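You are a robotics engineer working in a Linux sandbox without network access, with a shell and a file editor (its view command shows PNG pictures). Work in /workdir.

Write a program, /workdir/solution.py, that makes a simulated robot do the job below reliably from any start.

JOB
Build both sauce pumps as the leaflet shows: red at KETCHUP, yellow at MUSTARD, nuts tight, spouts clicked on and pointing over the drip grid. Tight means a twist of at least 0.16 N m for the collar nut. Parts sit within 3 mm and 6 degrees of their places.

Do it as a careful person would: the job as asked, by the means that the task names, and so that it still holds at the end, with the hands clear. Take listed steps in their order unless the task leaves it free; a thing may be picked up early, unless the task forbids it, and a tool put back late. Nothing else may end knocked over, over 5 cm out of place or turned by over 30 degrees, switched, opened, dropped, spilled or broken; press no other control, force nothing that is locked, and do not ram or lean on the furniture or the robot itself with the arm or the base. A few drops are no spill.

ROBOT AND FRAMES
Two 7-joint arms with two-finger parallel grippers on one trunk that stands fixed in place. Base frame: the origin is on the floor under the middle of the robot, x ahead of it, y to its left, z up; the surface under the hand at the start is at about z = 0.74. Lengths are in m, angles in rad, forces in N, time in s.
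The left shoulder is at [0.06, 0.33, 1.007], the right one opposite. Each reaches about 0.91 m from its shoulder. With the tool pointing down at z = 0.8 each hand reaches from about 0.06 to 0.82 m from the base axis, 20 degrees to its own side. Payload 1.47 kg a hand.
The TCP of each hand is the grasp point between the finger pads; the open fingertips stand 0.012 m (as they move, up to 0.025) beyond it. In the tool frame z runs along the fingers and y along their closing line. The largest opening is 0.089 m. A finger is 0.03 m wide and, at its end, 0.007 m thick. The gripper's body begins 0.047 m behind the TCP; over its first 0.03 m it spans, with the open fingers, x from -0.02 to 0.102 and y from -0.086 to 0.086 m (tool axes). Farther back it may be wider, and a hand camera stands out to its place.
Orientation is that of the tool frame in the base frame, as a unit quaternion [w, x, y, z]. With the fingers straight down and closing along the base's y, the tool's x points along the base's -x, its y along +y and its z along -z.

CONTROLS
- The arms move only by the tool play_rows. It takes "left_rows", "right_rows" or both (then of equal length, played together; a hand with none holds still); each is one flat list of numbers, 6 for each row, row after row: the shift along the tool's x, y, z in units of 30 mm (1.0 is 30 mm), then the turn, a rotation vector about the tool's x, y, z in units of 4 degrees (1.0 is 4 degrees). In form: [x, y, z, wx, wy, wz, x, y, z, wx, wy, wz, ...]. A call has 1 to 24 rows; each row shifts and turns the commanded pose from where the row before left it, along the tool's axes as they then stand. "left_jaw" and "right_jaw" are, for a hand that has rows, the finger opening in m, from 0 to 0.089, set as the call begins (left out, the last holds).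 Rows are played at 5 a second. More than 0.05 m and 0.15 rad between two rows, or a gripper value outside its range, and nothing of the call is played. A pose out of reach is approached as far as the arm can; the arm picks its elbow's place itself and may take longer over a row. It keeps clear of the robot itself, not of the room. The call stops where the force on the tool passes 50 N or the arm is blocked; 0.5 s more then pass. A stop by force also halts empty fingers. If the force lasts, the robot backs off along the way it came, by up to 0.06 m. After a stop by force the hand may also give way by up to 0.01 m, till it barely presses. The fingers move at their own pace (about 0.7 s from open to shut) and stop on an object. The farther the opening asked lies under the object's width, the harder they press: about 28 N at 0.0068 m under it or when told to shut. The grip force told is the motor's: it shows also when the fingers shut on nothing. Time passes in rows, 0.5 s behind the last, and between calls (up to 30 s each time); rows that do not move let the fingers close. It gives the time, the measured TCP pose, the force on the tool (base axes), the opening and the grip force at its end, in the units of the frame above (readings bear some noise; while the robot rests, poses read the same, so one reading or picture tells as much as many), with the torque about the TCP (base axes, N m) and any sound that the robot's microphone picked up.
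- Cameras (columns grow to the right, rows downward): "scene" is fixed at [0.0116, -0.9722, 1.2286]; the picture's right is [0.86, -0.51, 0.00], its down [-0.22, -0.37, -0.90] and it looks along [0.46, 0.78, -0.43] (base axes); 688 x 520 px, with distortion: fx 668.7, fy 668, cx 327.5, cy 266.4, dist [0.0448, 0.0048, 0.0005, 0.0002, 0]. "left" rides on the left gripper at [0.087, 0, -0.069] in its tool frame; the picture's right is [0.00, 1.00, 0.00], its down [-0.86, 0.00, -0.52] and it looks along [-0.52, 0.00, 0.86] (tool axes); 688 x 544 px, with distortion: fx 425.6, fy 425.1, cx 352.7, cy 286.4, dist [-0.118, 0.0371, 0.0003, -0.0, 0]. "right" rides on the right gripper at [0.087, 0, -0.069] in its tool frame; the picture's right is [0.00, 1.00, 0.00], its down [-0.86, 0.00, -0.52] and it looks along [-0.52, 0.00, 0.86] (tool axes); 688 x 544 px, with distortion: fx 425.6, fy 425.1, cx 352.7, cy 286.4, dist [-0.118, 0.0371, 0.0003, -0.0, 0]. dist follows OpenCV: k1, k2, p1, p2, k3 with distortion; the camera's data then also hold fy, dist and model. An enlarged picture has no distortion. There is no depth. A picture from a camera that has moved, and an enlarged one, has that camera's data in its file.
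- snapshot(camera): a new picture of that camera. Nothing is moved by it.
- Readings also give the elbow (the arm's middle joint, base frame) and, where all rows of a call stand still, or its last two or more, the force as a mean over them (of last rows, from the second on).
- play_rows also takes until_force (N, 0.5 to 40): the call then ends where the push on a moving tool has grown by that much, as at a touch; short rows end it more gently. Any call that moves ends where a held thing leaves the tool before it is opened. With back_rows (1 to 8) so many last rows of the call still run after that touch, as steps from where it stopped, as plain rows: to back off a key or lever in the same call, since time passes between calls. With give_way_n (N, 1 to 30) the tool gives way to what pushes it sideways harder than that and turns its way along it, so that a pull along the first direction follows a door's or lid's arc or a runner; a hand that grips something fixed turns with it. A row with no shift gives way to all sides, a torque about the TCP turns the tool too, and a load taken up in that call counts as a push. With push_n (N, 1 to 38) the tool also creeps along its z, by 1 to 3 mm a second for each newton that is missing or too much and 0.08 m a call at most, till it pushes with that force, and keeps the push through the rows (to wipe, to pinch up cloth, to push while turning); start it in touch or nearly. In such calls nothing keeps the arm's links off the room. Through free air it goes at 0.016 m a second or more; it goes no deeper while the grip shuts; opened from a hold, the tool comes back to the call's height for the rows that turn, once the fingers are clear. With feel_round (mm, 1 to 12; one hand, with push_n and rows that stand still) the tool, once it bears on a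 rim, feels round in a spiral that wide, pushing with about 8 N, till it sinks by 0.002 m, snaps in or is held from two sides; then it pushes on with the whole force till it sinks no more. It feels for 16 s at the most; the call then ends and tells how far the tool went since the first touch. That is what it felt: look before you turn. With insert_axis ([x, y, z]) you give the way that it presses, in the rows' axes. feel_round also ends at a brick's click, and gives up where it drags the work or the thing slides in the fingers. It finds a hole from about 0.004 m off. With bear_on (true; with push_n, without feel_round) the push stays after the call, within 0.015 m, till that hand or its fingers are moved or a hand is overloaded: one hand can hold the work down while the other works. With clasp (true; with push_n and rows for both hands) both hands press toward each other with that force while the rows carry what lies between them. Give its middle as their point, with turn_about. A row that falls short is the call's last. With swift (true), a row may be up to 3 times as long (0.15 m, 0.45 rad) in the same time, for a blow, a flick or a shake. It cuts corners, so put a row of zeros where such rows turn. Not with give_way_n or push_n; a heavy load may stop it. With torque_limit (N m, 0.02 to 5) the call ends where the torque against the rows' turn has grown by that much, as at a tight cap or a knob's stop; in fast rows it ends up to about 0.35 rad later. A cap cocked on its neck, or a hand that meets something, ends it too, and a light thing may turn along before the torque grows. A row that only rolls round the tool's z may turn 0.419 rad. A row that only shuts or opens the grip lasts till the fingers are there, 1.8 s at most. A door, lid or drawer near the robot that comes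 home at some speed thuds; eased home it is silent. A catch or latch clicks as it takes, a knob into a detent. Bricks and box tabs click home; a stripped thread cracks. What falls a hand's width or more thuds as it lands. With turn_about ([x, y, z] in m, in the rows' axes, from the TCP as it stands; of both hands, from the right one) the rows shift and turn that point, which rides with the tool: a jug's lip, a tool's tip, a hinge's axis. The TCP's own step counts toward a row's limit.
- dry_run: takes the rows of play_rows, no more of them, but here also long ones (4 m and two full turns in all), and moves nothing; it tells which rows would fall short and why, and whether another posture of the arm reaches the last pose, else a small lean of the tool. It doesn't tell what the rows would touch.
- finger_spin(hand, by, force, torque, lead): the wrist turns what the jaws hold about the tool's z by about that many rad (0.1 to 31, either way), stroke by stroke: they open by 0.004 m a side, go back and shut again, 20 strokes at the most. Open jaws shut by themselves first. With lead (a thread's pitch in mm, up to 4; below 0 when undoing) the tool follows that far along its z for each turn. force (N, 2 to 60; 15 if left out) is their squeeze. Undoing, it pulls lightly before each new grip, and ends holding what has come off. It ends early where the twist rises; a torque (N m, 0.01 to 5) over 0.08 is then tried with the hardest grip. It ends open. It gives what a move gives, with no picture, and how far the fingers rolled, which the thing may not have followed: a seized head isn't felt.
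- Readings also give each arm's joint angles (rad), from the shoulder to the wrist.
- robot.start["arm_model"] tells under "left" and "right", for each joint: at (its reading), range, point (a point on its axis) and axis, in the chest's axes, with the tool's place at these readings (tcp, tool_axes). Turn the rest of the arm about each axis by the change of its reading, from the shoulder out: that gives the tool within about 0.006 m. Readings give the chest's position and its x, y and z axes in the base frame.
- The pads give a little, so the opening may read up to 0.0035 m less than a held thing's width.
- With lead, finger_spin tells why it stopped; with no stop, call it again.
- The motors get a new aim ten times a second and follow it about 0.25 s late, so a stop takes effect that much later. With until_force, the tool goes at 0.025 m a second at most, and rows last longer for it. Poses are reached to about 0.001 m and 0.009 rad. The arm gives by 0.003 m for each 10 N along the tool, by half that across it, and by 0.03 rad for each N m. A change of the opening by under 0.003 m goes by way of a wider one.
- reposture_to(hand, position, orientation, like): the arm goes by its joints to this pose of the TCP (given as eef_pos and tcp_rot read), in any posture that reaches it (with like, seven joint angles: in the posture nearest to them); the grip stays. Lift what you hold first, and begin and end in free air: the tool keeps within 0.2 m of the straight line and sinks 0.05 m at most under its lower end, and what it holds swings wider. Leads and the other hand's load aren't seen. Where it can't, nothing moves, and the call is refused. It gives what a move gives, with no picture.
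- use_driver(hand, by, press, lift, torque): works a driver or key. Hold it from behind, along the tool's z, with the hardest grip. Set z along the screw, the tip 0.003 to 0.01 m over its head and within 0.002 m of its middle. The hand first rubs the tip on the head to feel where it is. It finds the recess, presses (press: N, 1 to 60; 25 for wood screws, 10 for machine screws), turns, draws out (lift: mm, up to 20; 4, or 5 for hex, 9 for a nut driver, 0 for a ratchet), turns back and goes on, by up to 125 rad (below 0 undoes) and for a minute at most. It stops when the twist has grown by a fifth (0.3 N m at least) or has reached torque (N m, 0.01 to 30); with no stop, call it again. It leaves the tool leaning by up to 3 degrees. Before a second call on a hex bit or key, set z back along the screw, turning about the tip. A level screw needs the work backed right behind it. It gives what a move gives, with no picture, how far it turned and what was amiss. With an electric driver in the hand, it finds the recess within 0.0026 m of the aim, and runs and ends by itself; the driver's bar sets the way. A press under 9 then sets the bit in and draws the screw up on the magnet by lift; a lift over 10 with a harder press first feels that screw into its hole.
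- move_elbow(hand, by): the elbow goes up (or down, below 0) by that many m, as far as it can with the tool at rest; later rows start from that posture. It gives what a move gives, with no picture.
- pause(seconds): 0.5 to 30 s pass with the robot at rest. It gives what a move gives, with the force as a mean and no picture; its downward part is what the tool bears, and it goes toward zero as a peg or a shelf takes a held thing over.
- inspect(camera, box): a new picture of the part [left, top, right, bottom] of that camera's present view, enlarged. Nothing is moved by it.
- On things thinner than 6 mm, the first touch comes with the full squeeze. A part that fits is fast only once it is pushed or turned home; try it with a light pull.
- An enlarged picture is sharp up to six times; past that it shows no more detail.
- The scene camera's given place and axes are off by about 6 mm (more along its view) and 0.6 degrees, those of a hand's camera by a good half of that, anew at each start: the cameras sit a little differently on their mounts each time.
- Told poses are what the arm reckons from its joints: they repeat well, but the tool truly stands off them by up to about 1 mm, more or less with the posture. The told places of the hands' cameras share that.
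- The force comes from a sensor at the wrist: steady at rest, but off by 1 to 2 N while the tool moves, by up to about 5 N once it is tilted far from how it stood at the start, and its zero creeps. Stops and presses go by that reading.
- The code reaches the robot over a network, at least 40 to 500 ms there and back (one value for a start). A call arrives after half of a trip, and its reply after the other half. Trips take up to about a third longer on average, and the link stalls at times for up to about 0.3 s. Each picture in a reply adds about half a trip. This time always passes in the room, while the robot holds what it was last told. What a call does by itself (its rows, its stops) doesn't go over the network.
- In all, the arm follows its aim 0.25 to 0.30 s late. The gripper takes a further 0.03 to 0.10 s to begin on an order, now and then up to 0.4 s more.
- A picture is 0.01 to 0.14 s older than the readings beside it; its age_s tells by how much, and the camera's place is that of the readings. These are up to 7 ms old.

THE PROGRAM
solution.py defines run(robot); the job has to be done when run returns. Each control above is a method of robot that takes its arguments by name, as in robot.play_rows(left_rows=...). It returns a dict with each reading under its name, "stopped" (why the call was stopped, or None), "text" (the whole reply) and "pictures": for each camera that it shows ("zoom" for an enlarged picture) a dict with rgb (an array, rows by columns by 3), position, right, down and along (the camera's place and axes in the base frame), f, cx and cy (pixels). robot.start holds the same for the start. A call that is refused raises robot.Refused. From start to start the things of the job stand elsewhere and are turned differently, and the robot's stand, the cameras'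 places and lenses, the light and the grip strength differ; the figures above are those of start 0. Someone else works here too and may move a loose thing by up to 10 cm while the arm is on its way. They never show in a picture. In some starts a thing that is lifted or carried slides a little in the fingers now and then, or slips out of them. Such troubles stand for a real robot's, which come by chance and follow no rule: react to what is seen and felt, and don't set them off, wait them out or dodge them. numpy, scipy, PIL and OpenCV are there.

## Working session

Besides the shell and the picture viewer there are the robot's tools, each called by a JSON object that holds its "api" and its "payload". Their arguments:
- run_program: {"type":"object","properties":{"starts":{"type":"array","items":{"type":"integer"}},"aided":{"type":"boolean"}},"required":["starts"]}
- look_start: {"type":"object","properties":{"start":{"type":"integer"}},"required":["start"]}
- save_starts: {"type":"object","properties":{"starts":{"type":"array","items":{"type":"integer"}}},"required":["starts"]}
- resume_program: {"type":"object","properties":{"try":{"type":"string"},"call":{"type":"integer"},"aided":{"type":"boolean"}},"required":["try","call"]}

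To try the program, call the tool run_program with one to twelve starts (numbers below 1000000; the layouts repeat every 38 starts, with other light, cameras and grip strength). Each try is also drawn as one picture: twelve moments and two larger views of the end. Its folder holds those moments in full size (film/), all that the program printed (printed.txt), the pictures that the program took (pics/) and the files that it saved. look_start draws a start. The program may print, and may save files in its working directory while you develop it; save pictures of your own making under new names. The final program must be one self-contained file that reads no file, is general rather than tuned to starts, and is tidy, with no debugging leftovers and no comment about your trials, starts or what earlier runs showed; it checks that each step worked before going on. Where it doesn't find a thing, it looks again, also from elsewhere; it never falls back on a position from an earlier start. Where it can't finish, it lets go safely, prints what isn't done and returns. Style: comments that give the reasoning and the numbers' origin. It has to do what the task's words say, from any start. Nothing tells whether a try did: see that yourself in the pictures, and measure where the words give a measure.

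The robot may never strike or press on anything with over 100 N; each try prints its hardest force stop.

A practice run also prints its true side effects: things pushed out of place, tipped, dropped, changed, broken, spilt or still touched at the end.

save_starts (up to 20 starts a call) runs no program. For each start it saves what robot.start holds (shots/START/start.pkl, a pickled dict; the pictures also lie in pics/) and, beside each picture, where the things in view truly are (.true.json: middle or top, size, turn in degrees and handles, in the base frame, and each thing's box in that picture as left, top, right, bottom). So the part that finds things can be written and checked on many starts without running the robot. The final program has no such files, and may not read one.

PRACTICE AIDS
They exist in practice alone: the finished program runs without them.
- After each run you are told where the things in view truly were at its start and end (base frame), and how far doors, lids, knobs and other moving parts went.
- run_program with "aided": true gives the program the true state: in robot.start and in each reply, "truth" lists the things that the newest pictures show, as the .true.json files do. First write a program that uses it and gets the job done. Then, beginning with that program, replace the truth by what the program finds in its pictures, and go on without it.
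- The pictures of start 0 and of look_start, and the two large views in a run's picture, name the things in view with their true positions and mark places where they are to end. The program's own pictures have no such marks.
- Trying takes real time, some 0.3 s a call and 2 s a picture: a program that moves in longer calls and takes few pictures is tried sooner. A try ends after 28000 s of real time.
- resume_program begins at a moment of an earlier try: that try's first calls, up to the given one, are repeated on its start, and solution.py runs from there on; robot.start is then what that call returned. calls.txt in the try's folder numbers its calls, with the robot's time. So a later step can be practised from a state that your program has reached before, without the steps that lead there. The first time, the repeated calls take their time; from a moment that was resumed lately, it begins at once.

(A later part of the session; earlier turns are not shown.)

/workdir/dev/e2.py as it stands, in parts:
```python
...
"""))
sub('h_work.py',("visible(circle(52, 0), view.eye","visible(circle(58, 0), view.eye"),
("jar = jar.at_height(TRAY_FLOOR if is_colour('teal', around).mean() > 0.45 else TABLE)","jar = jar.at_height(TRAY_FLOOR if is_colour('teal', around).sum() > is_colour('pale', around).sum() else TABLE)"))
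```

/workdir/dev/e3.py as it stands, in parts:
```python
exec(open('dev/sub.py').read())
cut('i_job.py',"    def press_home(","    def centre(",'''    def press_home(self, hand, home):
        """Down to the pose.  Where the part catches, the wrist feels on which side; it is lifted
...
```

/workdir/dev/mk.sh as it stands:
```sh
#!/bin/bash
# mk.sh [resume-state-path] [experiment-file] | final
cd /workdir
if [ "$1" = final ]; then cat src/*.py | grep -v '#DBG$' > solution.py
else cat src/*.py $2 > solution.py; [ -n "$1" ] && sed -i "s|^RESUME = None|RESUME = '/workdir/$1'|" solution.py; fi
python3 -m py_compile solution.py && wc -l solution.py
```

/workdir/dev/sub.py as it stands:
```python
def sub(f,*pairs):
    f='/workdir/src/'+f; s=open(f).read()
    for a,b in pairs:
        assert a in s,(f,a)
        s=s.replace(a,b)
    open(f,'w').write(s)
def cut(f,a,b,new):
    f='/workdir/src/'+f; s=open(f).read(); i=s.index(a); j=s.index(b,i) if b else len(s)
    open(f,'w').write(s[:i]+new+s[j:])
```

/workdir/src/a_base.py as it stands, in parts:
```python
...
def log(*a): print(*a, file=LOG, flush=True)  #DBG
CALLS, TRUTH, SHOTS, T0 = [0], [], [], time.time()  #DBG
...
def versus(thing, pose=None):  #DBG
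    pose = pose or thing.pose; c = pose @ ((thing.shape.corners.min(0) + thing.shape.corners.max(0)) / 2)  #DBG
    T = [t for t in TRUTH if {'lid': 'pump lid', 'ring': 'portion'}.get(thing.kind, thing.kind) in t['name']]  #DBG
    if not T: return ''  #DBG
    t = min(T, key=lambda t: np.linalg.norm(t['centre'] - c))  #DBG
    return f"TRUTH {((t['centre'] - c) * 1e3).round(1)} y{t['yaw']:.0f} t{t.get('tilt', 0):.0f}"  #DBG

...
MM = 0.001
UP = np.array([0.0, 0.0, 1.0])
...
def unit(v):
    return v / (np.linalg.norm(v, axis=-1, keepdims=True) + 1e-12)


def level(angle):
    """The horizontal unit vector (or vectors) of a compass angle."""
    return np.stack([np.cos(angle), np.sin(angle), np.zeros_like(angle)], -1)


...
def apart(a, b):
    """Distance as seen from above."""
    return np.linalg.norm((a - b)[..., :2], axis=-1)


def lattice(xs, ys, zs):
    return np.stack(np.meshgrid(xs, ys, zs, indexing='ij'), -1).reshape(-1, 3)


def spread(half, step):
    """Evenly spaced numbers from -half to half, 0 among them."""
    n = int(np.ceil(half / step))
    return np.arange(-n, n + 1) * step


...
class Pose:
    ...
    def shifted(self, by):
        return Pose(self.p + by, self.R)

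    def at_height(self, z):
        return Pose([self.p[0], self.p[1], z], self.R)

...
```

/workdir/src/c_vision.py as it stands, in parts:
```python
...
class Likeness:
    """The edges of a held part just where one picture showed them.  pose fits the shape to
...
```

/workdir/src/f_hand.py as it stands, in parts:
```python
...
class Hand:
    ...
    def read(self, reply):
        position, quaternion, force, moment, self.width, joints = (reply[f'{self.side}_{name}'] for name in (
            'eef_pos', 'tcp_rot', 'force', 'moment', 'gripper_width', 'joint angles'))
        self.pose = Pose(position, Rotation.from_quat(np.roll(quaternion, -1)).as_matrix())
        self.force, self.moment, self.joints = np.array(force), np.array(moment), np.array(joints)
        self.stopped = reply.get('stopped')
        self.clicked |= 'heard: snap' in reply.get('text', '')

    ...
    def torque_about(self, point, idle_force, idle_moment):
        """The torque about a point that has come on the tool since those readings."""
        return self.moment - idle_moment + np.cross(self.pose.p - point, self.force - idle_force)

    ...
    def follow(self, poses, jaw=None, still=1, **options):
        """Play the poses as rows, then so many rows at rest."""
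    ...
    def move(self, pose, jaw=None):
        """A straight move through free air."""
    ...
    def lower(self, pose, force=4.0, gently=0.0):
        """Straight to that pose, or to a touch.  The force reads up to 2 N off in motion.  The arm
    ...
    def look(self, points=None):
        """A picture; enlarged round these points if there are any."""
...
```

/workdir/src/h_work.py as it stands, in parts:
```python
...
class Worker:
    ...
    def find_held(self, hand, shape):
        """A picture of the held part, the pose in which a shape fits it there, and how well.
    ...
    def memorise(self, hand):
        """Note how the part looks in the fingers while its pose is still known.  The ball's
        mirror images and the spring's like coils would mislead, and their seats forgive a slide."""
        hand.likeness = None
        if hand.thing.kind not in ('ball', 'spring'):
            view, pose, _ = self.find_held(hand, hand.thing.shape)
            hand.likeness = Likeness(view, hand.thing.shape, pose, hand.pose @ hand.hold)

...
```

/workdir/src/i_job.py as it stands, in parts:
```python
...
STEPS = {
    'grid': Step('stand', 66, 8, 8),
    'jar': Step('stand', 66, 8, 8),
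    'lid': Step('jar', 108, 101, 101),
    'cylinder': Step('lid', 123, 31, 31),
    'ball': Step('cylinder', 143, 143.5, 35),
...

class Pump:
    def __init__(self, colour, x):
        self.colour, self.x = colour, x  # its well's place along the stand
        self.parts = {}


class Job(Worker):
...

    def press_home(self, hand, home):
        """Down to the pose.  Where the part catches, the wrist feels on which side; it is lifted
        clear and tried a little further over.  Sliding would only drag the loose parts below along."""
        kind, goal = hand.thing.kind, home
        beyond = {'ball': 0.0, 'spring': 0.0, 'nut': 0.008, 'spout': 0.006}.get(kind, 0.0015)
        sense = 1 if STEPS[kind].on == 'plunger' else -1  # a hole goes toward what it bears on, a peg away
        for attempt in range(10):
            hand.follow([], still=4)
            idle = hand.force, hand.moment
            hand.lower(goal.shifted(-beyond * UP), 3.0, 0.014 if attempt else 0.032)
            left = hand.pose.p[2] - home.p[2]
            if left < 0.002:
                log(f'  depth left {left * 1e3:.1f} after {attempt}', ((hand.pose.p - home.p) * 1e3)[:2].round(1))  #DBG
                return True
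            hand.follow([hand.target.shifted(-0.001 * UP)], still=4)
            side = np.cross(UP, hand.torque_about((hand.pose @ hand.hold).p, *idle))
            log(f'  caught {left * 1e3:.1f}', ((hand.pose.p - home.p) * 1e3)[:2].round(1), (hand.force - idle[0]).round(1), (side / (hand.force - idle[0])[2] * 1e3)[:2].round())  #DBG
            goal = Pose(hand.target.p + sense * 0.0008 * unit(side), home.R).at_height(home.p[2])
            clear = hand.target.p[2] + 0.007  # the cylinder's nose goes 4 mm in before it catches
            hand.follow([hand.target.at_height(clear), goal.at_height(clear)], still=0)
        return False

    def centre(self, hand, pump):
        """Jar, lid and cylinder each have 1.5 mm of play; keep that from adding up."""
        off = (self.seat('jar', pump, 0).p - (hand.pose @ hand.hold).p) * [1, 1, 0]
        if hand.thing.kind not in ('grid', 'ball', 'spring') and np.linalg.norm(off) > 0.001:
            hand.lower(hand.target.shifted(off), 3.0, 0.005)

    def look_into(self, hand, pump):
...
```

```bash
cd /workdir; awk '/^STEP jar/,/^STEP lid/' runs/028_start4/log.txt | cut -c1-190 | head -70
```

```text
STEP jar red c107 cpu 58 wall 253
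RELAY ball [789.9 -25.8 740.0 y-0.4 t0.0] -> [490.0 60.0 744.0 y0.0 t0.0] right [-0.2 0.0 31.4 y0.0 t25.8] 2.13
    c108 217.7 r play rows=3 [544.5 -159.5 883.8 y0.5 t0.2] w35.3 f [-0.1 -0.2 -0.4] mz0.00 q3=0.0 q7=0.3
    c109 220.2 r repo  [748.0 -37.1 883.7 y14.7 t25.9] w35.3 f [-0.4 -0.5  0.6] mz0.02 q3=0.0 q7=0.3
    c110 222.2 r play rows=2 [748.1 -36.6 846.6 y14.6 t25.6] w35.3 f [-0.5 -0.4  0.5] mz0.01 q3=0.0 q7=0.3
  measure ball c112 share 0.93 mirror [790.7 -25.7 740.0 y-0.4 t0.0] moved [0.8 0.1 0. ] TRUTH [ 0.3 -0.3 -0. ] y66 t0
    c114 226.9 r play rows=3 jaw=0.028 [790.7 -25.5 795.1 y14.7 t25.6] w28.5 f [-0.7 -0.2  0.6] mz0.01 q3=0.0 q7=0.2
    c115 229.0 r play rows=6 force=4.0 [790.4 -26.0 771.5 y14.7 t25.7] w28.5 f [-0.6 -0.6  0.6] mz0.03 q3=0.0 q7=0.2
    c116 230.8 r play rows=4 jaw=0.0 [790.5 -26.0 771.8 y14.7 t25.7] w16.1 f [-0.7 -0.5  1.1] mz0.02 q3=0.0 q7=0.2
    c117 232.2 r play rows=2 [790.0 -25.7 806.8 y14.7 t25.7] w16.1 f [-0.8 -0.2  0.2] mz-0.01 q3=0.0 q7=0.2
    c118 233.7 r play rows=3 [790.7 -25.4 857.5 y14.7 t25.7] w16.1 f [-0.6 -0.3  0.5] mz0.01 q3=0.0 q7=0.2
    c119 236.2 r repo  [489.4 60.1 857.1 y60.0 t25.6] w16.1 f [-1.1  0.1  0.6] mz-0.06 q3=0.0 q7=-0.7
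    c120 237.7 r play rows=3 [489.6 59.5 811.2 y60.0 t25.7] w16.1 f [-1.2  0.4  1. ] mz-0.09 q3=0.1 q7=-0.8
    c121 238.9 r play rows=2 [490.3 60.0 796.2 y59.9 t25.7] w16.1 f [-1.2  0.   1.1] mz-0.07 q3=0.1 q7=-0.8
    c122 241.0 r play rows=6 force=3.0 [489.5 59.6 775.9 y59.9 t25.7] w16.1 f [-1.4 -0.1  1.6] mz-0.07 q3=0.2 q7=-0.9 stopped in row 6 (right hand): the force on the tool changed by as much 
    c123 242.9 r play rows=4 jaw=0.028 [489.6 59.7 776.0 y59.9 t25.7] w28.5 f [-1.3  0.   1.3] mz-0.07 q3=0.2 q7=-0.9
    c124 244.1 r play rows=2 [489.4 59.8 801.7 y60.0 t25.7] w28.5 f [-1.   0.3  1.1] mz-0.06 q3=0.1 q7=-0.8
ROUTE red jar [724.9 214.5 744.0 y-0.0 t0.0] left [-3.6 -43.7 106.4 y0.0 t17.2] cost 1.07 opening 0.03
    c125 248.4 r play rows=2 [489.5 60.1 826.8 y60.0 t25.7] w28.5 f [-1.   0.1  1.2] mz-0.07 q3=0.1 q7=-0.8
    c126 251.1 r repo  [269.6 -580.3 1130.1 y-51.6 t0.4] w28.5 f [ 0.  -0.4 -0.1] mz0.00 q3=-0.0 q7=0.0
    c127 253.3 l repo  [697.0 190.4 910.1 y-15.1 t16.8] w88.7 f [ 0.2 -0.1  0. ] mz0.02 q3=0.0 q7=-0.1
  measure red jar c129 share 1.00 red [724.7 214.3 744.0 y-0.0 t0.0] moved [-0.2 -0.3 -0. ] TRUTH [0.3 0.7 0. ] y-90 t0
    c131 258.6 l play rows=2 jaw=0.03 [710.2 172.9 881.6 y-15.1 t17.3] w29.5 f [ 0.3  0.1 -0.1] mz0.01 q3=0.0 q7=-0.0
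    c132 261.1 l play rows=8 force=4.0 [709.4 173.6 849.2 y-15.1 t17.2] w29.5 f [0.2 0.  0.1] mz0.00 q3=0.0 q7=-0.0
    c133 263.2 l play rows=4 jaw=0.0 [709.5 173.6 849.4 y-15.1 t17.2] w6.5 f [ 0.1 -0.2  0.2] mz0.01 q3=0.0 q7=-0.0
  held red jar c135 share 0.35/1.00 foot [ 1.3 -1.6 -0.6] grip [1.2 0.5 0.5] turn [ 1.5  0.1 -0. ] fit TRUTH [0.1 0.3 0.1] y-91 t1 dead TRUTH [1.2 0.3 1. ] y-91 t1
    c137 268.0 l play rows=2 [709.7 172.4 885.3 y-15.1 t17.3] w6.5 f [ 0.3  0.3 -0.6] mz-0.01 q3=0.0 q7=-0.0
    c138 269.9 l repo  [630.6 -17.7 954.6 y-59.4 t17.0] w6.5 f [ 0.3  0.4 -1. ] mz-0.02 q3=0.0 q7=-0.6
  measure stand c140 share 0.88 any [649.1 -159.1 740.0 y-89.6 t0.0] moved [ 0.  -0.8  0. ] TRUTH [0.9 0.1 0.2] y-90 t0
  held red jar c143 share 1.00/1.00 foot [-0.4 -0.9 -0.3] grip [-0.1 -0.2  0.1] turn [ 0.4 -0.2  0. ] fit TRUTH [ 1.3 -0.4  0.8] y-135 t2 dead TRUTH [1.6 0.2 0.9] y-135 t2
    c145 279.3 l play rows=4 [639.8 -116.6 926.1 y-59.6 t17.2] w6.5 f [ 0.7  0.2 -0.7] mz-0.02 q3=0.0 q7=-0.5
  above [679.6 -98.0 820.8 y-59.4 t0.1] TRUTH [ 1.4 -0.   1.2] y-135 t2
    c146 284.3 l play rows=24 force=3.0 [638.9 -117.1 906.2 y-59.6 t17.1] w6.5 f [ 0.7  0.4 -0.8] mz-0.03 q3=0.0 q7=-0.5 stopped in row 21 (left hand): the force on the tool changed by as mu
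  depth left 52.9 [0. 0. 0.]
    c147 285.6 l play rows=2 [640.3 -117.6 913.3 y-59.6 t17.2] w6.5 f [ 0.4  0.2 -0.7] mz-0.01 q3=0.0 q7=-0.5
    c148 288.2 l play rows=24 force=3.0 [639.8 -117.3 906.7 y-59.6 t17.1] w6.5 f [-0.5  0.3 -0.2] mz0.02 q3=0.0 q7=-0.5 stopped in row 9 (left hand): the force on the tool changed by as much
  depth left 53.4 [1.2 0.  0. ]
    c149 289.6 l play rows=2 [638.4 -116.4 914.7 y-59.6 t17.2] w6.5 f [ 0.3  0.2 -0.8] mz-0.01 q3=0.0 q7=-0.5
    c150 293.0 l play rows=24 force=3.0 [637.8 -117.0 904.6 y-59.6 t17.1] w6.5 f [0.2 0.2 0.5] mz0.01 q3=0.0 q7=-0.5 stopped in row 13 (left hand): the force on the tool changed by as much a
  depth left 51.3 [-1.1  0.5  0. ]
    c151 295.0 l play rows=2 [640.1 -118.6 911.4 y-59.6 t17.2] w6.5 f [ 0.6  0.2 -0.9] mz-0.02 q3=0.0 q7=-0.5
    c152 297.4 l play rows=24 force=3.0 [639.2 -118.8 906.3 y-59.6 t17.2] w6.5 f [-0.3  0.2  0.1] mz0.01 q3=0.0 q7=-0.5 stopped in row 8 (left hand): the force on the tool changed by as much
  depth left 53.0 [ 0.7 -0.9  0. ]
    c153 298.6 l play rows=2 [638.9 -117.0 913.5 y-59.6 t17.2] w6.5 f [ 0.8 -0.1 -1. ] mz-0.02 q3=0.0 q7=-0.5
    c154 301.8 l play rows=24 force=3.0 [638.1 -117.3 905.0 y-59.4 t17.1] w6.5 f [-0.4  0.1 -0.2] mz0.01 q3=0.0 q7=-0.5 stopped in row 12 (left hand): the force on the tool changed by as muc
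  depth left 51.7 [-0.3  1.2  0. ]
    c155 303.0 l play rows=2 [638.9 -119.3 912.1 y-60.0 t17.2] w6.5 f [ 0.6  0.2 -0.7] mz-0.01 q3=0.0 q7=-0.5
    c156 305.7 l play rows=24 force=3.0 [638.7 -119.3 906.8 y-60.0 t17.3] w6.5 f [0.4 0.1 0.5] mz0.00 q3=0.0 q7=-0.5 stopped in row 9 (left hand): the force on the tool changed by as much as
  depth left 53.5 [-0.3 -1.2  0. ]
    c157 306.9 l play rows=2 [639.8 -116.8 913.1 y-60.0 t17.2] w6.5 f [ 0.6 -0.1 -0.7] mz0.00 q3=0.0 q7=-0.5
    c158 309.8 l play rows=24 force=3.0 [638.8 -117.3 905.9 y-59.9 t17.0] w6.5 f [-0.4  0.1  0. ] mz0.03 q3=0.0 q7=-0.5 stopped in row 10 (left hand): the force on the tool changed by as muc
  depth left 52.6 [0.7 0.9 0. ]
    c159 311.0 l play rows=2 [637.8 -118.5 913.3 y-60.0 t17.2] w6.5 f [ 0.5  0.  -0.8] mz-0.01 q3=0.0 q7=-0.5
    c160 314.2 l play rows=24 force=3.0 [637.6 -118.7 904.5 y-59.8 t17.2] w6.5 f [-0.2  0.  -0.2] mz0.03 q3=0.0 q7=-0.5 stopped in row 11 (left hand): the force on the tool changed by as muc
  depth left 51.2 [-1.1 -0.5  0. ]
    c161 315.4 l play rows=2 [637.6 -118.4 926.4 y-60.0 t17.2] w6.5 f [ 0.3  0.1 -0.5] mz0.00 q3=0.0 q7=-0.5
    c162 317.4 l play rows=4 [631.7 -18.9 955.3 y-59.8 t17.2] w6.5 f [ 0.3 -0.1 -1. ] mz0.01 q3=0.1 q7=-0.6
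  measure stand c164 share 0.85 any [648.9 -158.9 740.0 y-89.6 t0.0] moved [-0.2  0.2  0. ] TRUTH [ 1.1 -0.1  0.2] y-90 t0
  held red jar c167 share 1.00/1.00 foot [-0.6 -0.9 -0.3] grip [-0.5 -0.3  0. ] turn [ 0.4 -0.1  0. ] fit TRUTH [ 1.  -0.5  1. ] y-136 t2 dead TRUTH [1.1 0.3 1.1] y-136 t2
    c169 326.2 l play rows=4 [638.5 -118.1 925.6 y-60.0 t17.2] w6.5 f [ 0.1  0.  -1.1] mz0.01 q3=0.1 q7=-0.5
  above [678.7 -99.5 820.4 y-59.8 t0.2] TRUTH [1.5 0.6 0.6] y-136 t2
    c170 331.6 l play rows=24 force=3.0 [638.1 -118.4 904.7 y-59.9 t17.0] w6.5 f [-0.4  0.1 -0.1] mz0.02 q3=0.1 q7=-0.5 stopped in row 23 (left hand): the force on the tool changed by as muc
  depth left 51.5 [0. 0. 0.]
    c171 332.8 l play rows=2 [639.5 -118.1 912.1 y-60.0 t17.2] w6.5 f [ 0.4 -0.1 -1.1] mz0.00 q3=0.1 q7=-0.5
    c172 335.5 l play rows=24 force=3.0 [638.8 -118.2 905.7 y-59.9 t17.0] w6.5 f [-0.4  0.2 -0.2] mz0.03 q3=0.1 q7=-0.5 stopped in row 9 (left hand): the force on the tool changed by as much
  depth left 52.5 [1.2 0.  0. ]
    c173 336.7 l play rows=2 [637.4 -117.6 913.1 y-60.0 t17.2] w6.5 f [ 0.4  0.1 -1. ] mz0.01 q3=0.1 q7=-0.5
    c174 339.9 l play rows=24 force=3.0 [637.5 -118.0 904.3 y-60.0 t17.3] w6.5 f [-0.1  0.1  0.5] mz0.02 q3=0.1 q7=-0.5 stopped in row 12 (left hand): the force on the tool changed by as muc
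  depth left 51.1 [-1.1  0.5  0. ]
    c175 341.1 l play rows=2 [639.9 -119.3 911.7 y-60.0 t17.2] w6.5 f [ 0.4  0.2 -1. ] mz0.00 q3=0.1 q7=-0.5
```

```bash
cd /workdir; for k in jar lid cylinder plunger grid; do echo "== $k"; for r in runs/02[4-8]_start*; do grep -E "held (red |yellow )?$k" $r/log.txt | grep -E 'c[0-9]+ share' | awk -v r=${r##*_} '{print r, $0}' ; done | sed 's/  */ /g; s/\[ /[/g; s/held //; s/TRUTH //g' | grep -v 'share 1.00/1.00' | cut -c1-170 | head -${N:-14}; done
```

```text
== jar
start1 red jar c123 share 0.64/1.00 foot [0.7 -0.7 0.6] grip [0.9 -0.6 0.5] turn [0.1 -0.1 0. ] fit [-0.2 -0.1 0.5] y-89 t0 dead [-0.1 0.9 -0.1] y-89 t0
start1 red jar c130 share 0.99/0.99 foot [-0.3 -0.9 -0.2] grip [-0.5 -0.6 -0.4] turn [0.2 0.2 0. ] fit [0.2 -0.6 -0.7] y-149 t0 dead [-0.1 0.2 -0.5] y-149 t0
start1 red jar c147 share 0.99/0.99 foot [-0.2 0.9 0.2] grip [-0. 1. 0.2] turn [0. -0.1 0. ] fit [0.6 -0.8 0.3] y-150 t0 dead [0.5 -1.8 0.1] y-150 t0
start1 red jar c157 share 0.98/0.98 foot [0.2 0.1 0.2] grip [0.2 0.1 0.1] turn [-0.1 -0. 0. ] fit [-0.3 -2.3 -0.1] y-142 t0 dead [-0. -2.3 -0.3] y-142 t0
start1 yellow jar c177 share 0.98/0.98 foot [0.7 -0.6 0.2] grip [0.6 -0.6 0.2] turn [0. 0. -0.] fit [-1.2 -0.7 0.2] y-85 t0 dead [-1.4 0.1 -0. ] y-85 t0
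start13 red jar c120 share 0.76/0.99 foot [-0.2 0.9 0.4] grip [-0. 0.9 0.4] turn [0. -0. -0.1] fit [-0. -0.8 0.4] y-87 t0 dead [-0.4 -1.6 -0. ] y-87 t0
start13 yellow jar c152 share 0.69/0.86 foot [-1. -0.3 1.2] grip [-0.6 0.4 1.6] turn [0.5 -0.2 -0. ] fit [0. -1.3 1.2] y-90 t0 dead [-0.7 -1.3 -0. ] y-90 t0
start13 yellow jar c162 share 0.92/0.94 foot [-0.3 0.8 0.1] grip [-0.4 0.3 -0.2] turn [-0.4 0.1 -0. ] fit [-0.4 -1.2 -0.4] y-55 t0 dead [-0.6 -1.8 -0.5] y-55 t0
start17 red jar c120 share 0.47/0.99 foot [-0.9 1.1 0.1] grip [-0.9 1.1 0.1] turn [-0. -0. 0.] fit [0.2 -0.7 0.1] y-93 t0 dead [-1.2 -0.8 0. ] y-93 t0
start17 yellow jar c153 share 0.99/0.99 foot [0.3 0.8 0.2] grip [0.3 0.8 0.2] turn [0. 0. 0.] fit [-0.7 0.2 0.2] y13 t0 dead [-1.3 -0.5 -0. ] y13 t0
start17 yellow jar c162 share 0.98/0.98 foot [0.3 0.5 0.3] grip [0.5 0.2 0.2] turn [-0.2 -0.1 0. ] fit [-0.3 -1.1 -0.6] y93 t23 dead [0.3 -1.3 -0.7] y93 t23
start3 red jar c196 share 0.99/0.99 foot [-0.3 -0.8 0.2] grip [-0.2 -0.8 0.2] turn [0. -0.1 0. ] fit [-0.4 0.4 0.2] y86 t0 dead [-1. 1. -0.] y86 t0
start3 red jar c206 share 0.53/0.96 foot [0.5 -0.5 5.8] grip [-0.1 -0. 5.5] turn [0.3 0.4 0. ] fit [-0.9 0.4 0.1] y102 t0 dead [-1. 0.7 -5.6] y102 t0
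start3 yellow jar c227 share 0.48/0.89 foot [-0.9 -0.5 1.2] grip [-0.3 0.3 1.6] turn [0.5 -0.4 -0. ] fit [-1.1 -1.4 1.2] y-91 t0 dead [-1.4 -1. 0. ] y-91 t0
== lid
start1 lid c209 share 0.87/0.89 foot [0.3 -0.4 0.2] grip [0.3 -0.3 0.2] turn [0.4 -0. 0. ] fit [-0.9 -0.6 0.2] y-86 t0 dead [-0.6 -0.3 -0. ] y-86 t0
start1 lid c217 share 0.92/0.92 foot [0.2 0.5 0.4] grip [0.2 0.5 0.4] turn [-0.1 -0. 0. ] fit [-0.1 0.1 0.3] y-63 t0 dead [0.2 -0.3 -0.1] y-63 t0
start1 lid c240 share 0.80/0.82 foot [-0.1 -0.3 0. ] grip [-0.1 -0.2 0.1] turn [0.3 -0.2 0. ] fit [-0.3 -0.1 0. ] y-90 t0 dead [-0.2 0.2 -0. ] y-90 t0
start1 lid c248 share 0.97/0.97 foot [-0.3 -0.2 0.1] grip [-0.3 -0.2 0.1] turn [0. -0. 0.] fit [-0.5 0.1 0.4] y-112 t0 dead [-0.5 0.5 0.2] y-112 t0
start13 lid c189 share 0.90/0.90 foot [-0.2 0.1 0. ] grip [-0.2 0.1 0. ] turn [0.1 -0.1 -0. ] fit [-0.1 0.2 0. ] y-120 t0 dead [-0.3 0.2 -0. ] y-120 t0
start13 lid c198 share 0.94/0.94 foot [-0.3 -0. 0. ] grip [-0.2 -0.1 0. ] turn [-0.1 -0.1 0. ] fit [-0.2 0.1 0.6] y-145 t0 dead [-0.3 0.3 0.6] y-145 t0
start13 lid c219 share 0.78/0.72 foot [0.2 0.5 0. ] grip [0.1 0.5 0. ] turn [-0.1 0.2 0. ] fit [-1.1 0. 0. ] y-90 t0 dead [-0.9 -0.4 -0. ] y-90 t0
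start13 lid c227 share 0.93/0.93 foot [-0.1 -0.2 -0.3] grip [-0. -0.2 -0.3] turn [0. -0.1 -0. ] fit [-0.4 -0.8 -0.4] y-71 t0 dead [-0.6 -0.6 -0.1] y-71 t0
start17 lid c185 share 0.86/0.90 foot [0.1 -0.3 0.2] grip [0.1 -0.3 0.2] turn [-0. -0.2 -0. ] fit [-1.4 -0.6 0.2] y45 t0 dead [-1.3 -0.3 0. ] y45 t0
start17 lid c194 share 0.94/0.94 foot [-0.1 0.2 -0.1] grip [-0.2 0.3 -0.1] turn [0.1 0. 0. ] fit [-0.9 0.1 -0.1] y74 t1 dead [-0.9 -0.2 0. ] y74 t1
start17 lid c216 share 0.85/0.85 foot [-0.2 -0.3 -0.1] grip [-0.1 -0.2 -0. ] turn [0.3 -0.2 0. ] fit [-0.6 -0.7 -0. ] y-94 t0 dead [-0.8 -0.6 -0. ] y-94 t0
start17 lid c225 share 0.98/0.98 foot [0.2 0.4 0. ] grip [0.2 0.4 0. ] turn [-0. 0. -0.] fit [-1.3 -0.8 0.3] y-109 t0 dead [-1. -1.1 0.3] y-109 t0
start3 lid c280 share 0.83/0.83 foot [0.1 -0.1 -0. ] grip [0.1 0. 0. ] turn [0.3 -0.1 0. ] fit [0.2 0.8 -0. ] y-90 t0 dead [0.3 0.8 0. ] y-90 t0
start3 lid c288 share 0.96/0.96 foot [-0.2 0.3 0.1] grip [-0.2 0.3 0.1] turn [-0. 0. -0.] fit [0.2 -0.3 0.2] y-105 t0 dead [-0.1 -0.4 0. ] y-105 t0
== cylinder
start1 cylinder c270 share 0.70/0.61 foot [0.3 0.9 -0.2] grip [0.3 0.2 -0.2] turn [-0.5 0. -0. ] fit [0.6 -0.5 0. ] y-58 t0 dead [0.6 -1. 0.3] y-58 t0
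start1 cylinder c278 share 0.73/0.78 foot [0.4 -0.7 0.3] grip [0.2 0.1 0.1] turn [0.5 0.2 0. ] fit [-0.1 -1.1 -0.2] y-35 t0 dead [0.3 -0.8 -0.2] y-35 t0
start1 cylinder c300 share 0.89/0.73 foot [0.2 0. -0.2] grip [0.2 0.1 -0.2] turn [0. -0. -0.] fit [-0.3 -1. 0.1] y-3 t0 dead [-0.1 -1.1 0.3] y-3 t0
start1 cylinder c310 share 0.76/0.94 foot [-0.3 -0.2 -0.3] grip [-0.5 -0.4 -0.4] turn [-0.1 0.1 0. ] fit [-0.2 -0.8 0.2] y-54 t0 dead [-0.2 -0.2 0.4] y-54 t0
start13 cylinder c248 share 0.76/0.76 foot [0. -0.2 0.1] grip [-0.2 0.1 0.1] turn [0.2 0.1 -0. ] fit [-0.7 0. 0.4] y4 t0 dead [-0.8 -0.1 0.3] y4 t0
start13 cylinder c257 share 0.94/0.94 foot [0.3 0.5 0.2] grip [0.1 0.4 0.2] turn [-0. 0.1 -0. ] fit [-1. 0.5 0.6] y-6 t1 dead [-0.6 0.2 0.4] y-6 t1
start13 cylinder c279 share 0.87/0.76 foot [0.3 0.2 -0.2] grip [0. 0.5 -0.4] turn [0.2 0.2 -0. ] fit [-0.4 0.4 -0. ] y-28 t0 dead [-0.4 0.1 0.3] y-28 t0
start13 cylinder c289 share 0.80/0.96 foot [0.4 0. 0.1] grip [0.4 0.1 0.1] turn [0.1 0. 0. ] fit [-1. -0.4 0.7] y-8 t1 dead [-0.6 -0.3 0.8] y-8 t1
start17 cylinder c246 share 0.88/0.65 foot [0.1 -0. -0.2] grip [0.1 -0.2 -0.2] turn [-0.1 -0. 0. ] fit [0.1 0.1 0. ] y-1 t0 dead [0.2 0.2 0.3] y-1 t0
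start17 cylinder c256 share 0.86/0.85 foot [0.5 0. 0.1] grip [0.3 -0. 0. ] turn [-0. 0.1 -0. ] fit [0.4 0.4 0.5] y-31 t0 dead [0.7 0.2 0.6] y-31 t0
start17 cylinder c280 share 0.83/0.84 foot [0.5 0.1 -0.8] grip [0.6 -0.4 -0.8] turn [-0.2 -0.1 0. ] fit [-1.1 0. -0.6] y176 t0 dead [-0.7 0.1 0.3] y176 t0
start17 cylinder c290 share 0.95/0.95 foot [0.1 0. 0.2] grip [0.3 0.2 0.2] turn [0.1 -0.1 0. ] fit [-0.4 -0.1 0.1] y-155 t0 dead [-0.1 -0.2 -0.1] y-155 t0
start3 cylinder c340 share 0.88/0.84 foot [0.8 -0. -0.5] grip [0.7 0.1 -0.5] turn [0.1 0. 0. ] fit [-0.1 -0.2 -0.4] y-20 t0 dead [0.4 -0.2 0.3] y-20 t0
start5 cylinder c249 share 0.73/0.66 foot [0.5 -0.2 -0.8] grip [0.5 0.3 -0.8] turn [0.3 0. 0. ] fit [1.2 -0. -0.5] y84 t1 dead [1.6 -0.2 0.3] y84 t1
== plunger
start13 red plunger c437 share 0.96/0.64 foot [-0.3 -0.3 -1.2] grip [1.4 0.5 -1.2] turn [0.6 -1.2 0. ] fit [-0.6 -0.1 -1.2] y-87 t1 dead [0. -0.4 -0. ] y-87 t1
start13 red plunger c447 share 0.98/0.98 foot [-0.2 -0.3 -0.3] grip [-0.3 -0.4 -0.3] turn [-0.1 0. -0. ] fit [-0.2 -0.7 -0.5] y-112 t0 dead [-0.2 -0.3 -0.2] y-112 t0
start13 yellow plunger c471 share 0.96/0.59 foot [-0.3 -0.2 -1.3] grip [1.4 0.2 -1.3] turn [0.3 -1.2 0. ] fit [-1.3 0.8 -1.3] y-90 t0 dead [-0.6 0.6 -0. ] y-90 t0
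start13 yellow plunger c481 share 0.98/0.98 foot [1. 0.6 1.7] grip [-0.3 0.4 1.7] turn [-0.2 0.9 0. ] fit [0. 0.7 -0.2] y-56 t1 dead [0.4 0.3 -1.9] y-56 t1
start17 red plunger c437 share 0.41/0.41 foot [-0.2 -0.2 -0.8] grip [0.5 -0.1 -0.5] turn [0.1 -0.5 0. ] fit [-0.2 -1.1 -0.7] y-94 t0 dead [-0.3 -1. -0. ] y-94 t0
start17 red plunger c447 share 0.98/0.72 foot [1. -0.5 -1.4] grip [1.4 -0.5 -1.2] turn [-0. -0.2 0. ] fit [-1.2 -0.8 -1.7] y-109 t0 dead [-0.8 0.1 -0.1] y-109 t0
start17 yellow plunger c469 share 0.47/0.44 foot [0.8 -0.3 -2.1] grip [2. -0.5 -1.6] turn [-0.2 -0.9 0. ] fit [-2.1 -0.3 -2.2] y-91 t0 dead [-1.2 -0.1 -0. ] y-91 t0
start17 yellow plunger c479 share 0.98/0.71 foot [0.3 0.4 -0.1] grip [0.4 0.3 -0.1] turn [-0. -0. -0.] fit [-0.9 0.1 0. ] y-62 t0 dead [-0.5 -0.1 0.2] y-62 t0
start1 red plunger c467 share 0.54/0.54 foot [0.4 -0.1 -2.5] grip [1.8 0.5 -1.9] turn [0.4 -1. 0. ] fit [-0.8 -0.6 -2.5] y-90 t0 dead [-0.2 -0.4 -0. ] y-90 t0
start1 red plunger c477 share 0.98/0.66 foot [0.6 -0.6 0.4] grip [0.3 -0.8 0.3] turn [-0.1 0.2 0. ] fit [-0.3 -1.1 0.5] y-127 t0 dead [0.1 -0.4 0.3] y-127 t0
start1 yellow plunger c495 share 0.80/0.58 foot [-1.1 -0.2 -0.4] grip [0. -0.4 -0.4] turn [-0.2 -0.7 -0. ] fit [-0.9 -1.4 -0.4] y-85 t0 dead [-1.2 -1. -0. ] y-85 t0
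start1 yellow plunger c505 share 0.47/0.87 foot [0.5 0.9 -0.1] grip [0.4 0.8 -0.1] turn [-0.1 0.1 -0. ] fit [-1. -0.6 -0.4] y-48 t0 dead [-0.3 -1.2 -0.3] y-48 t0
start11 red plunger c506 share 0.50/0.46 foot [0.1 -0.1 -1. ] grip [0.8 0.4 -0.7] turn [0.3 -0.5 0. ] fit [-0.8 -0.1 -1. ] y-92 t0 dead [-0.5 -0. 0. ] y-92 t0
start11 red plunger c516 share 0.76/0.70 foot [1.2 0.2 -1.6] grip [1.6 0.3 -1.4] turn [0. -0.3 -0. ] fit [-0.6 -0.3 -0.6] y-120 t0 dead [0.3 -0.3 1.3] y-120 t0
== grid
start1 grid c89 share 0.75/0.79 foot [-0.6 0.1 0.5] grip [-0.5 0.1 0.5] turn [-0. -0.4 -0.2] fit [-0.3 -0.4 1.5] y-85 t0 dead [-0.8 -0.5 1. ] y-85 t0
start1 grid c98 share 0.69/0.38 foot [-0.2 0.7 -0.1] grip [-0.2 0.7 -0.1] turn [0.1 -0. 0.3] fit [-0. -1.5 1. ] y-7 t0 dead [0.6 -1.7 1.1] y-7 t0
start13 grid c89 share 0.70/0.77 foot [0.1 0.4 0.2] grip [0.2 0.5 0.2] turn [0.4 -0.1 0.1] fit [-1.4 0.6 1.2] y-90 t0 dead [-1.2 0.1 1. ] y-90 t0
start13 grid c98 share 0.97/0.97 foot [0. 0.2 0.2] grip [0. 0.2 0.2] turn [-0. -0. -0.] fit [-1.2 -0.2 0.7] y-85 t1 dead [-1.2 -0.4 0.5] y-85 t1
start14 grid c88 share 0.59/0.65 foot [-0.3 -0. 0.1] grip [-0.2 0. 0.1] turn [0.2 -0.4 0.3] fit [0.4 -14.6 1.1] y-90 t0 dead [0.1 -14.6 1. ] y-90 t0
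start14 grid c97 share 0.82/0.82 foot [0. 0. 0.4] grip [-0. 0.1 0.4] turn [0.1 0. -0.1] fit [1. -14. 1.1] y-87 t0 dead [1. -14.1 0.7] y-87 t0
start14 grid c113 share 0.75/0.82 foot [0.3 -0.1 -1. ] grip [0.4 -0.1 -1. ] turn [-0. -0.2 -0.1] fit [0.9 -14.3 1.2] y-87 t0 dead [1.2 -14.1 2.2] y-87 t0
start14 grid c129 share 0.73/0.78 foot [0.3 0. -1. ] grip [0.4 0. -1. ] turn [-0. -0.5 -0.1] fit [0.4 -14.6 1.4] y-87 t1 dead [0.7 -14.6 2.4] y-87 t1
start14 grid c142 share 0.71/0.77 foot [0.2 0. -1. ] grip [0.2 0. -1. ] turn [0. -0.1 -0. ] fit [-0.4 -13.9 1.5] y-90 t1 dead [-0.2 -13.9 2.5] y-90 t1
start14 grid c158 share 0.58/0.69 foot [0.6 -0. 0.5] grip [0.5 -0.1 0.5] turn [-0.3 0.3 -0.2] fit [-0.8 -14.1 1.5] y-90 t0 dead [-0.2 -14. 1. ] y-90 t0
start14 grid c166 share 0.79/0.79 foot [-0.3 -0. -0. ] grip [-0.3 -0. -0. ] turn [0. 0.1 0.1] fit [0.9 -14.2 1.5] y-88 t1 dead [0.6 -14.2 1.5] y-88 t1
start17 grid c88 share 0.77/0.73 foot [-0.4 -0.3 0.6] grip [-0.3 -0.4 0.6] turn [-0.2 -0.2 0. ] fit [-1.9 -0.4 1.6] y-91 t0 dead [-2.3 -0. 1. ] y-91 t0
start17 grid c98 share 0.70/0.63 foot [0.1 0.1 -0.5] grip [0.1 0.1 -0.5] turn [-0.1 0.1 -0. ] fit [-0.4 -2. 1. ] y0 t0 dead [-0.4 -1.9 1.5] y0 t0
start3 grid c90 share 0.77/0.72 foot [-0.1 0.4 0.4] grip [-0.1 0.4 0.4] turn [-0. -0.2 -0. ] fit [-0.6 0.4 1.4] y-90 t0 dead [-0.8 -0. 1. ] y-90 t0
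```

```bash
cd /workdir; grep -E 'XX|caught|depth left' runs/030_start4/log.txt | head -60 | cut -c1-120; grep -h -i -E 'slip|left the tool' runs/02[2-8]*/log.txt | cut -c1-200 | head -30
```

```text
XX cylinder [-1.9894 -0.9394  0.    ]
  caught 26.2 [-0.5 -0.3] [0.  0.1 2.8] [  4. -12.]
  caught 26.2 [-1.1  0.5] [0.1 0.  2.7] [-8. -7.]
  caught 25.9 [-0.6  1.2] [0.2 0.1 3.2] [-20.  -7.]
  caught 21.9 [0.4 2.1] [-0.2 -0.2  3. ] [12. 11.]
  caught 22.0 [0.3 1.2] [ 0.  -0.3  3.2] [-3. 24.]
  caught 22.0 [ 0.2 -0.2] [0.  0.2 3.3] [  3. -23.]
  caught 21.9 [0.1 1.3] [ 0.3 -0.2  3.4] [-25.  13.]
  depth left -1.4 after 7 [0.5 0.6]
XX cylinder [2.0511 0.7957 0.    ]
  caught 26.1 [-0.3 -0.3] [-0.2 -0.1  2.8] [16.  4.]
  caught 22.0 [-0.9 -0.5] [-0.2 -0.2  3.3] [14.  5.]
  caught 22.2 [-2.  -0.7] [-0.3  0.   3.3] [24. -3.]
  caught 21.9 [-3. -0.] [-0.5  0.   3.3] [34. -9.]
  caught 22.1 [-3.6 -0.6] [ 0.1 -0.1  3. ] [-7.  1.]
  depth left -2.1 after 5 [-2.6 -0.5]
XX cylinder [1.1717 1.862  0.    ]
  caught 25.9 [-0.2  0.9] [-0.2 -0.1  2.8] [20. -3.]
  caught 26.0 [-0.6  0.4] [ 0.  -0.3  3.3] [ 3. 20.]
  caught 22.2 [-0.3 -0.6] [ 0.  -0.2  3. ] [ 3. 12.]
  caught 22.1 [-1.  -1.2] [ 0.  -0.3  2.9] [-3. 20.]
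  caught 21.9 [-0.4 -1.9] [0.2 0.1 2.9] [-15. -28.]
  caught 22.1 [-0.3 -1.5] [-0.2 -0.2  3. ] [18.  5.]
  depth left -2.0 after 6 [-1.  -1.3]
XX cylinder [2.061  0.7696 0.    ]
  caught 22.2 [-0.2  0.2] [-0.8  0.7  3. ] [33. -6.]
  caught 22.2 [-1.4  0.6] [-0.4 -0.1  3.1] [36.  1.]
  caught 21.7 [-2.3  0.2] [0.4 0.2 3. ] [-26. -22.]
  caught 22.0 [-1.5  1.2] [ 0.  -0.3  2.8] [ 0. 20.]
  caught 22.2 [-1.8 -0.5] [ 0.  -0.1  0. ] [-inf  inf]
  caught 22.1 [-1.2 -1. ] [0.2 0.  3.2] [-14.  -9.]
  caught 21.9 [-0.7 -0.5] [-0.2  0.1  3.1] [ 15. -17.]
  caught 22.0 [-1.1 -0.1] [ 0.  -0.4  3.3] [ 3. 21.]
  caught 22.1 [-1.6 -0.3] [0.  0.2 2.8] [ -8. -20.]
  caught 22.0 [-0.8  0.5] [-0.4 -0.1  3.2] [34. -2.]
XX last cylinder [-1.264   1.8007  0.    ]
  caught 87.9 [-0.4 -0.1] [ 0.4 -0.3  3. ] [-34.  19.]
  depth left 0.2 after 1 [ 0.5 -0.6]
XX last ball [-0.  0.  0.]
  depth left -0.2 after 0 [-0.2 -0.4]
XX spring [ 1.9419 -1.034   0.    ]
  caught 25.9 [-0.1 -0.1] [0.2 0.  2.7] [-1.  0.]
  caught 25.7 [ 0.5 -0.4] [0.  0.1 2.4] [ 13. -15.]
  caught 25.8 [-0.2  0.3] [-0.2  0.2  2.7] [ 23. -15.]
  caught 25.9 [-0.7  0.4] [ 0.3 -0.1  2.5] [-7.  3.]
  caught 25.8 [0.4 0.1] [0.1 0.3 2.8] [  1. -24.]
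  caught 26.0 [-0.1  1.3] [0.2 0.2 2.5] [ -5. -17.]
  caught 26.0 [0.4 2.2] [0.4 0.1 2.4] [-19. -15.]
  caught 25.7 [0.8 2.8] [-0.1 -0.4  2.3] [16. 28.]
  caught 26.0 [0.9 1.8] [-0.2  0.   2.6] [ 24. -11.]
  caught 25.7 [-0.1  2.5] [ 0.1 -0.3  2.3] [ 2. 25.]
XX spring [-2.116   0.6021  0.    ]
  caught 25.9 [-0.2 -0.5] [0.2 0.  2.5] [-13.  -8.]
  caught 25.7 [0.7 0.3] [0.5 0.1 2.8] [-36.  -9.]
  depth left -0.3 after 2 [1.8 0.3]
XX last spring [-1.6747 -1.4266  0.    ]
  caught 32.4 [-0.2  0.1] [0.3 0.1 2.7] [-18. -10.]
  caught 32.4 [1.2 0. ] [0.2 0.1 2.4] [-13.  -7.]
  caught 32.4 [1.7 0.6] [0.3 0.  2.5] [-11. -16.]
  caught 32.3 [2.1 1.2] [0.2 0.2 2.5] [ -5. -25.]
    c589 1025.7 r play rows=2 [575.4 -38.1 914.1 y71.8 t1.5] w28.1 f [0.5 0.  1.1] mz-0.01 q3=0.2 q7=-0.7 stopped in row 2 (right hand): the held thing left the tool; the commanded pose is now the mea
SETBACK the right hand was stopped: stopped in row 2 (right hand): the held thing left the tool; the commanded pose is now the measured one
    c612 1071.3 r play rows=2 [577.5 -37.4 914.2 y72.2 t1.6] w28.1 f [0.7 0.2 0.7] mz-0.02 q3=-0.1 q7=-0.7 stopped in row 2 (right hand): the held thing left the tool; the commanded pose is now the me
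SETBACK the right hand was stopped: stopped in row 2 (right hand): the held thing left the tool; the commanded pose is now the measured one
    c170 424.9 r play rows=15 force=4.0 [539.9 -51.3 824.8 y3.0 t0.6] w0.0 f [-0.1  0.6 -0.7] mz-0.02 q3=0.0 q7=0.5 stopped in row 7 (right hand): the held thing left the tool; the commanded pose is n
SETBACK the grid slipped out of the fingers
    c575 804.0 r play rows=2 [615.8 -100.5 914.5 y65.0 t1.2] w28.5 f [0.8 0.  0.7] mz-0.02 q3=0.1 q7=-0.7 stopped in row 2 (right hand): the held thing left the tool; the commanded pose is now the mea
SETBACK the right hand was stopped: stopped in row 2 (right hand): the held thing left the tool; the commanded pose is now the measured one
    c598 845.0 r play rows=10 [619.6 -102.9 914.0 y76.0 t0.7] w28.1 f [0.4 0.6 0.6] mz0.00 q3=-0.0 q7=-0.9 stopped in row 5 (right hand): the held thing left the tool; the commanded pose is now the me
    c608 861.7 r play rows=3 [613.4 -102.7 923.6 y64.7 t1.7] w28.5 f [-0.1 -0.1  1.7] mz-0.02 q3=-0.0 q7=-0.7 stopped in row 3 (right hand): the held thing left the tool; the commanded pose is now the
SETBACK the right hand was stopped: stopped in row 3 (right hand): the held thing left the tool; the commanded pose is now the measured one
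SETBACK the cylinder slipped out of the fingers
    c343 591.0 l play rows=2 [719.3 277.5 907.9 y-0.1 t17.0] w0.0 f [0.3 0.1 0.8] mz0.01 q3=0.0 q7=0.1 stopped in row 1 (left hand): the held thing left the tool; the commanded pose is now the measure
SETBACK the left hand was stopped: stopped in row 1 (left hand): the held thing left the tool; the commanded pose is now the measured one
    c101 161.9 r play rows=4 [427.9 -84.9 850.7 y118.2 t0.6] w0.0 f [-0.1  0.1  0.3] mz0.01 q3=0.2 q7=-1.5 stopped in row 4 (right hand): the held thing left the tool; the commanded pose is now the me
SETBACK the grid slipped out of the fingers
    c584 1001.9 r play rows=5 [664.4 -188.2 915.8 y55.7 t0.0] w28.4 f [ 0.4 -0.4  0.2] mz0.02 q3=0.1 q7=-0.7 stopped in row 5 (right hand): the held thing left the tool; the commanded pose is now the 
    c593 1021.3 r play rows=5 [664.0 -187.9 916.5 y55.5 t0.3] w28.4 f [ 0.6 -0.6  0.1] mz0.01 q3=0.1 q7=-0.7 stopped in row 5 (right hand): the held thing left the tool; the commanded pose is now the 
    c602 1040.7 r play rows=5 [664.3 -187.9 918.4 y55.5 t0.1] w28.4 f [ 0.4 -0.2  0.2] mz0.01 q3=0.1 q7=-0.7 stopped in row 5 (right hand): the held thing left the tool; the commanded pose is now the 
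    c611 1060.2 r play rows=5 [664.5 -188.2 915.7 y55.7 t0.2] w28.4 f [ 0.4 -0.3  0.6] mz0.00 q3=0.1 q7=-0.7 stopped in row 5 (right hand): the held thing left the tool; the commanded pose is now the 
    c620 1079.6 r play rows=5 [664.2 -188.2 916.2 y55.8 t0.3] w28.4 f [ 0.4 -0.4  0.9] mz0.02 q3=0.1 q7=-0.7 stopped in row 5 (right hand): the held thing left the tool; the commanded pose is now the 
    c629 1098.8 r play rows=5 [662.9 -188.4 913.0 y55.5 t0.2] w28.4 f [-0.3 -0.7  1.7] mz0.01 q3=0.1 q7=-0.7 stopped in row 5 (right hand): the held thing left the tool; the commanded pose is now the 
    c638 1118.2 r play rows=5 [664.3 -188.8 915.1 y55.9 t0.1] w28.4 f [ 0.5 -0.4  0.5] mz0.02 q3=0.1 q7=-0.7 stopped in row 5 (right hand): the held thing left the tool; the commanded pose is now the 
    c720 1292.3 r play rows=5 [546.5 -173.3 919.8 y59.7 t0.1] w28.4 f [ 0.6 -0.9  0.9] mz0.02 q3=0.1 q7=-0.7 stopped in row 5 (right hand): the held thing left the tool; the commanded pose is now the 
    c729 1311.9 r play rows=5 [544.0 -173.7 916.1 y60.4 t0.1] w28.4 f [ 0.6 -1.1  0.9] mz0.02 q3=0.1 q7=-0.7 stopped in row 5 (right hand): the held thing left the tool; the commanded pose is now the 
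    c738 1331.2 r play rows=5 [544.0 -174.0 916.8 y60.3 t0.1] w28.4 f [ 0.6 -0.8  0.7] mz0.01 q3=0.1 q7=-0.7 stopped in row 5 (right hand): the held thing left the tool; the commanded pose is now the 
    c747 1350.4 r play rows=5 [546.1 -173.6 919.6 y60.4 t0.2] w28.4 f [ 0.6 -0.7  0.9] mz0.02 q3=0.1 q7=-0.7 stopped in row 5 (right hand): the held thing left the tool; the commanded pose is now the 
    c630 893.9 r play rows=3 n=12 [615.7 -141.3 915.6 y116.1 t0.2] w29.1 f [-0.4 -0.1  1.5] mz0.01 q3=0.3 q7=-1.6 stopped in row 3 (right hand): the held thing left the tool; the commanded pose is now
    c672 998.7 r play rows=3 n=12 [615.8 -142.2 915.1 y115.5 t0.7] w29.1 f [-0.1 -0.1  1.7] mz0.02 q3=0.3 q7=-1.6 stopped in row 3 (right hand): the held thing left the tool; the commanded pose is now
    c370 608.2 r play rows=5 [678.0 -65.2 984.9 y29.9 t0.2] w0.0 f [ 0.2 -0.1  0. ] mz-0.01 q3=0.0 q7=-0.1 stopped in row 5 (right hand): the held thing left the tool; the commanded pose is now the me
```

```bash
cd /workdir; cat > /tmp/e.py <<'EOF'
exec(open('dev/sub.py').read())
cut('i_job.py', '    def press_home(self', '    def centre(self', '''    def press_home(self, hand, home):
        """Down to the pose.  A part that catches is lifted clear and tried where its seat is
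        then likeliest; sliding would only drag the loose parts below along."""
        kind, goal = hand.thing.kind, home
        beyond = {'ball': 0.0, 'spring': 0.0, 'nut': 0.008, 'spout': 0.006}.get(kind, 0.0015)
        sense = 1 if STEPS[kind].on == 'plunger' else -1  # a hole goes toward what it bears on, a peg away
        offsets = lattice(spread(0.0036, 0.0003), spread(0.0036, 0.0003), [0])
        odds = np.exp(-(apart(offsets, 0) / 0.002) ** 2)
        hand.follow([], still=4)
        for attempt in range(12):
            idle = hand.force, hand.moment
            hand.lower(goal.shifted(-beyond * UP), GUARD, 0.014 if attempt else 0.032)
            left = hand.pose.p[2] - home.p[2]
            if left < 0.002:
                log(f'  depth left {left * 1e3:.1f} after {attempt}', ((hand.pose.p - home.p) * 1e3)[:2].round(1))  #DBG
                return True
            hand.follow([hand.target.shifted(-0.0015 * UP)], still=4)
            # The wrist tells to about 8 mm where the part bears, and so on which side the seat lies.
            side = sense * np.cross(UP, hand.torque_about((hand.pose @ hand.hold).p, *idle)) / max((hand.force - idle[0])[2], 3.0)
            log(f'  caught {left * 1e3:.1f}', ((hand.pose.p - home.p) * 1e3)[:2].round(1), (hand.force - idle[0]).round(1), (side * 1e3)[:2].round())  #DBG
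            ways = offsets - (hand.pose.p - home.p) * [1, 1, 0]
            odds *= (1.1 - slides_in(ways)) * np.exp(unit(ways) @ side / max(0.008, np.linalg.norm(side) / 2))
            goal = home.shifted(offsets[(slides_in(offsets[:, None] - offsets) @ odds).argmax()])
            clear = hand.target.p[2] + 0.008  # the cylinder's nose goes 4 mm in before it catches
            hand.follow([hand.target.at_height(clear), goal.at_height(clear)], still=4)
        return False

''')
sub('i_job.py', ('class Pump:', '''GUARD = 6.0


def slides_in(offsets):
    """The chance that a part's chamfer takes it into a seat that far off; it spans about 0.9 mm."""
    return np.exp(-(apart(offsets, 0) / 0.0009) ** 4)


class Pump:'''))
sub('h_work.py', ('''            view, pose, _ = self.find_held(hand, hand.thing.shape)
            hand.likeness = Likeness(view, hand.thing.shape, pose, hand.pose @ hand.hold)''',
'''            view, pose, share = self.find_held(hand, hand.thing.shape)
            if share > 0.4:
                hand.likeness = Likeness(view, hand.thing.shape, pose, hand.pose @ hand.hold)'''))
EOF
python3 /tmp/e.py
cat > dev/x1.py <<'EOF'

real_press = Job.press_home
chance = np.random.default_rng(1)
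def press_home(self, hand, home):
    kind = hand.thing.kind
    top = hand.target
    for size in {'cylinder': (1, 1.5, 2.2), 'ball': (), 'spout': (), 'nut': (1.5, 2)}.get(kind, (1, 1.5)):
        off = size * MM * level(chance.uniform(0, 7)); log('XX', kind, off * 1e3)
        hand.move(top.shifted(off))
        real_press(self, hand, home.shifted(off).at_height(max(home.p[2], top.p[2] - 0.04)))
        hand.move(hand.target.at_height(top.p[2]))
        log('  now', versus(hand.thing, hand.pose @ hand.hold) if hand.look(np.array([hand.pose.p, hand.pose.p - 0.08 * UP])) else 0)
        if CALLS[0] > 800: raise ValueError
    off = 0.002 * level(chance.uniform(0, 7)) * (kind != 'ball'); log('XX last', kind, off * 1e3)
    hand.move(top.shifted(off))
    return real_press(self, hand, home.shifted(off))
Job.press_home = press_home
real_build = Job.build
def build(self):
    self.pumps = self.pumps[:1]
    Job.tighten = lambda self, pump: 1 / 0
    real_build(self)
Job.build = build
PATIENCE = 1
EOF
dev/mk.sh runs/028_start4/state302.pkl dev/x1.py
```

```text
1879 solution.py
```

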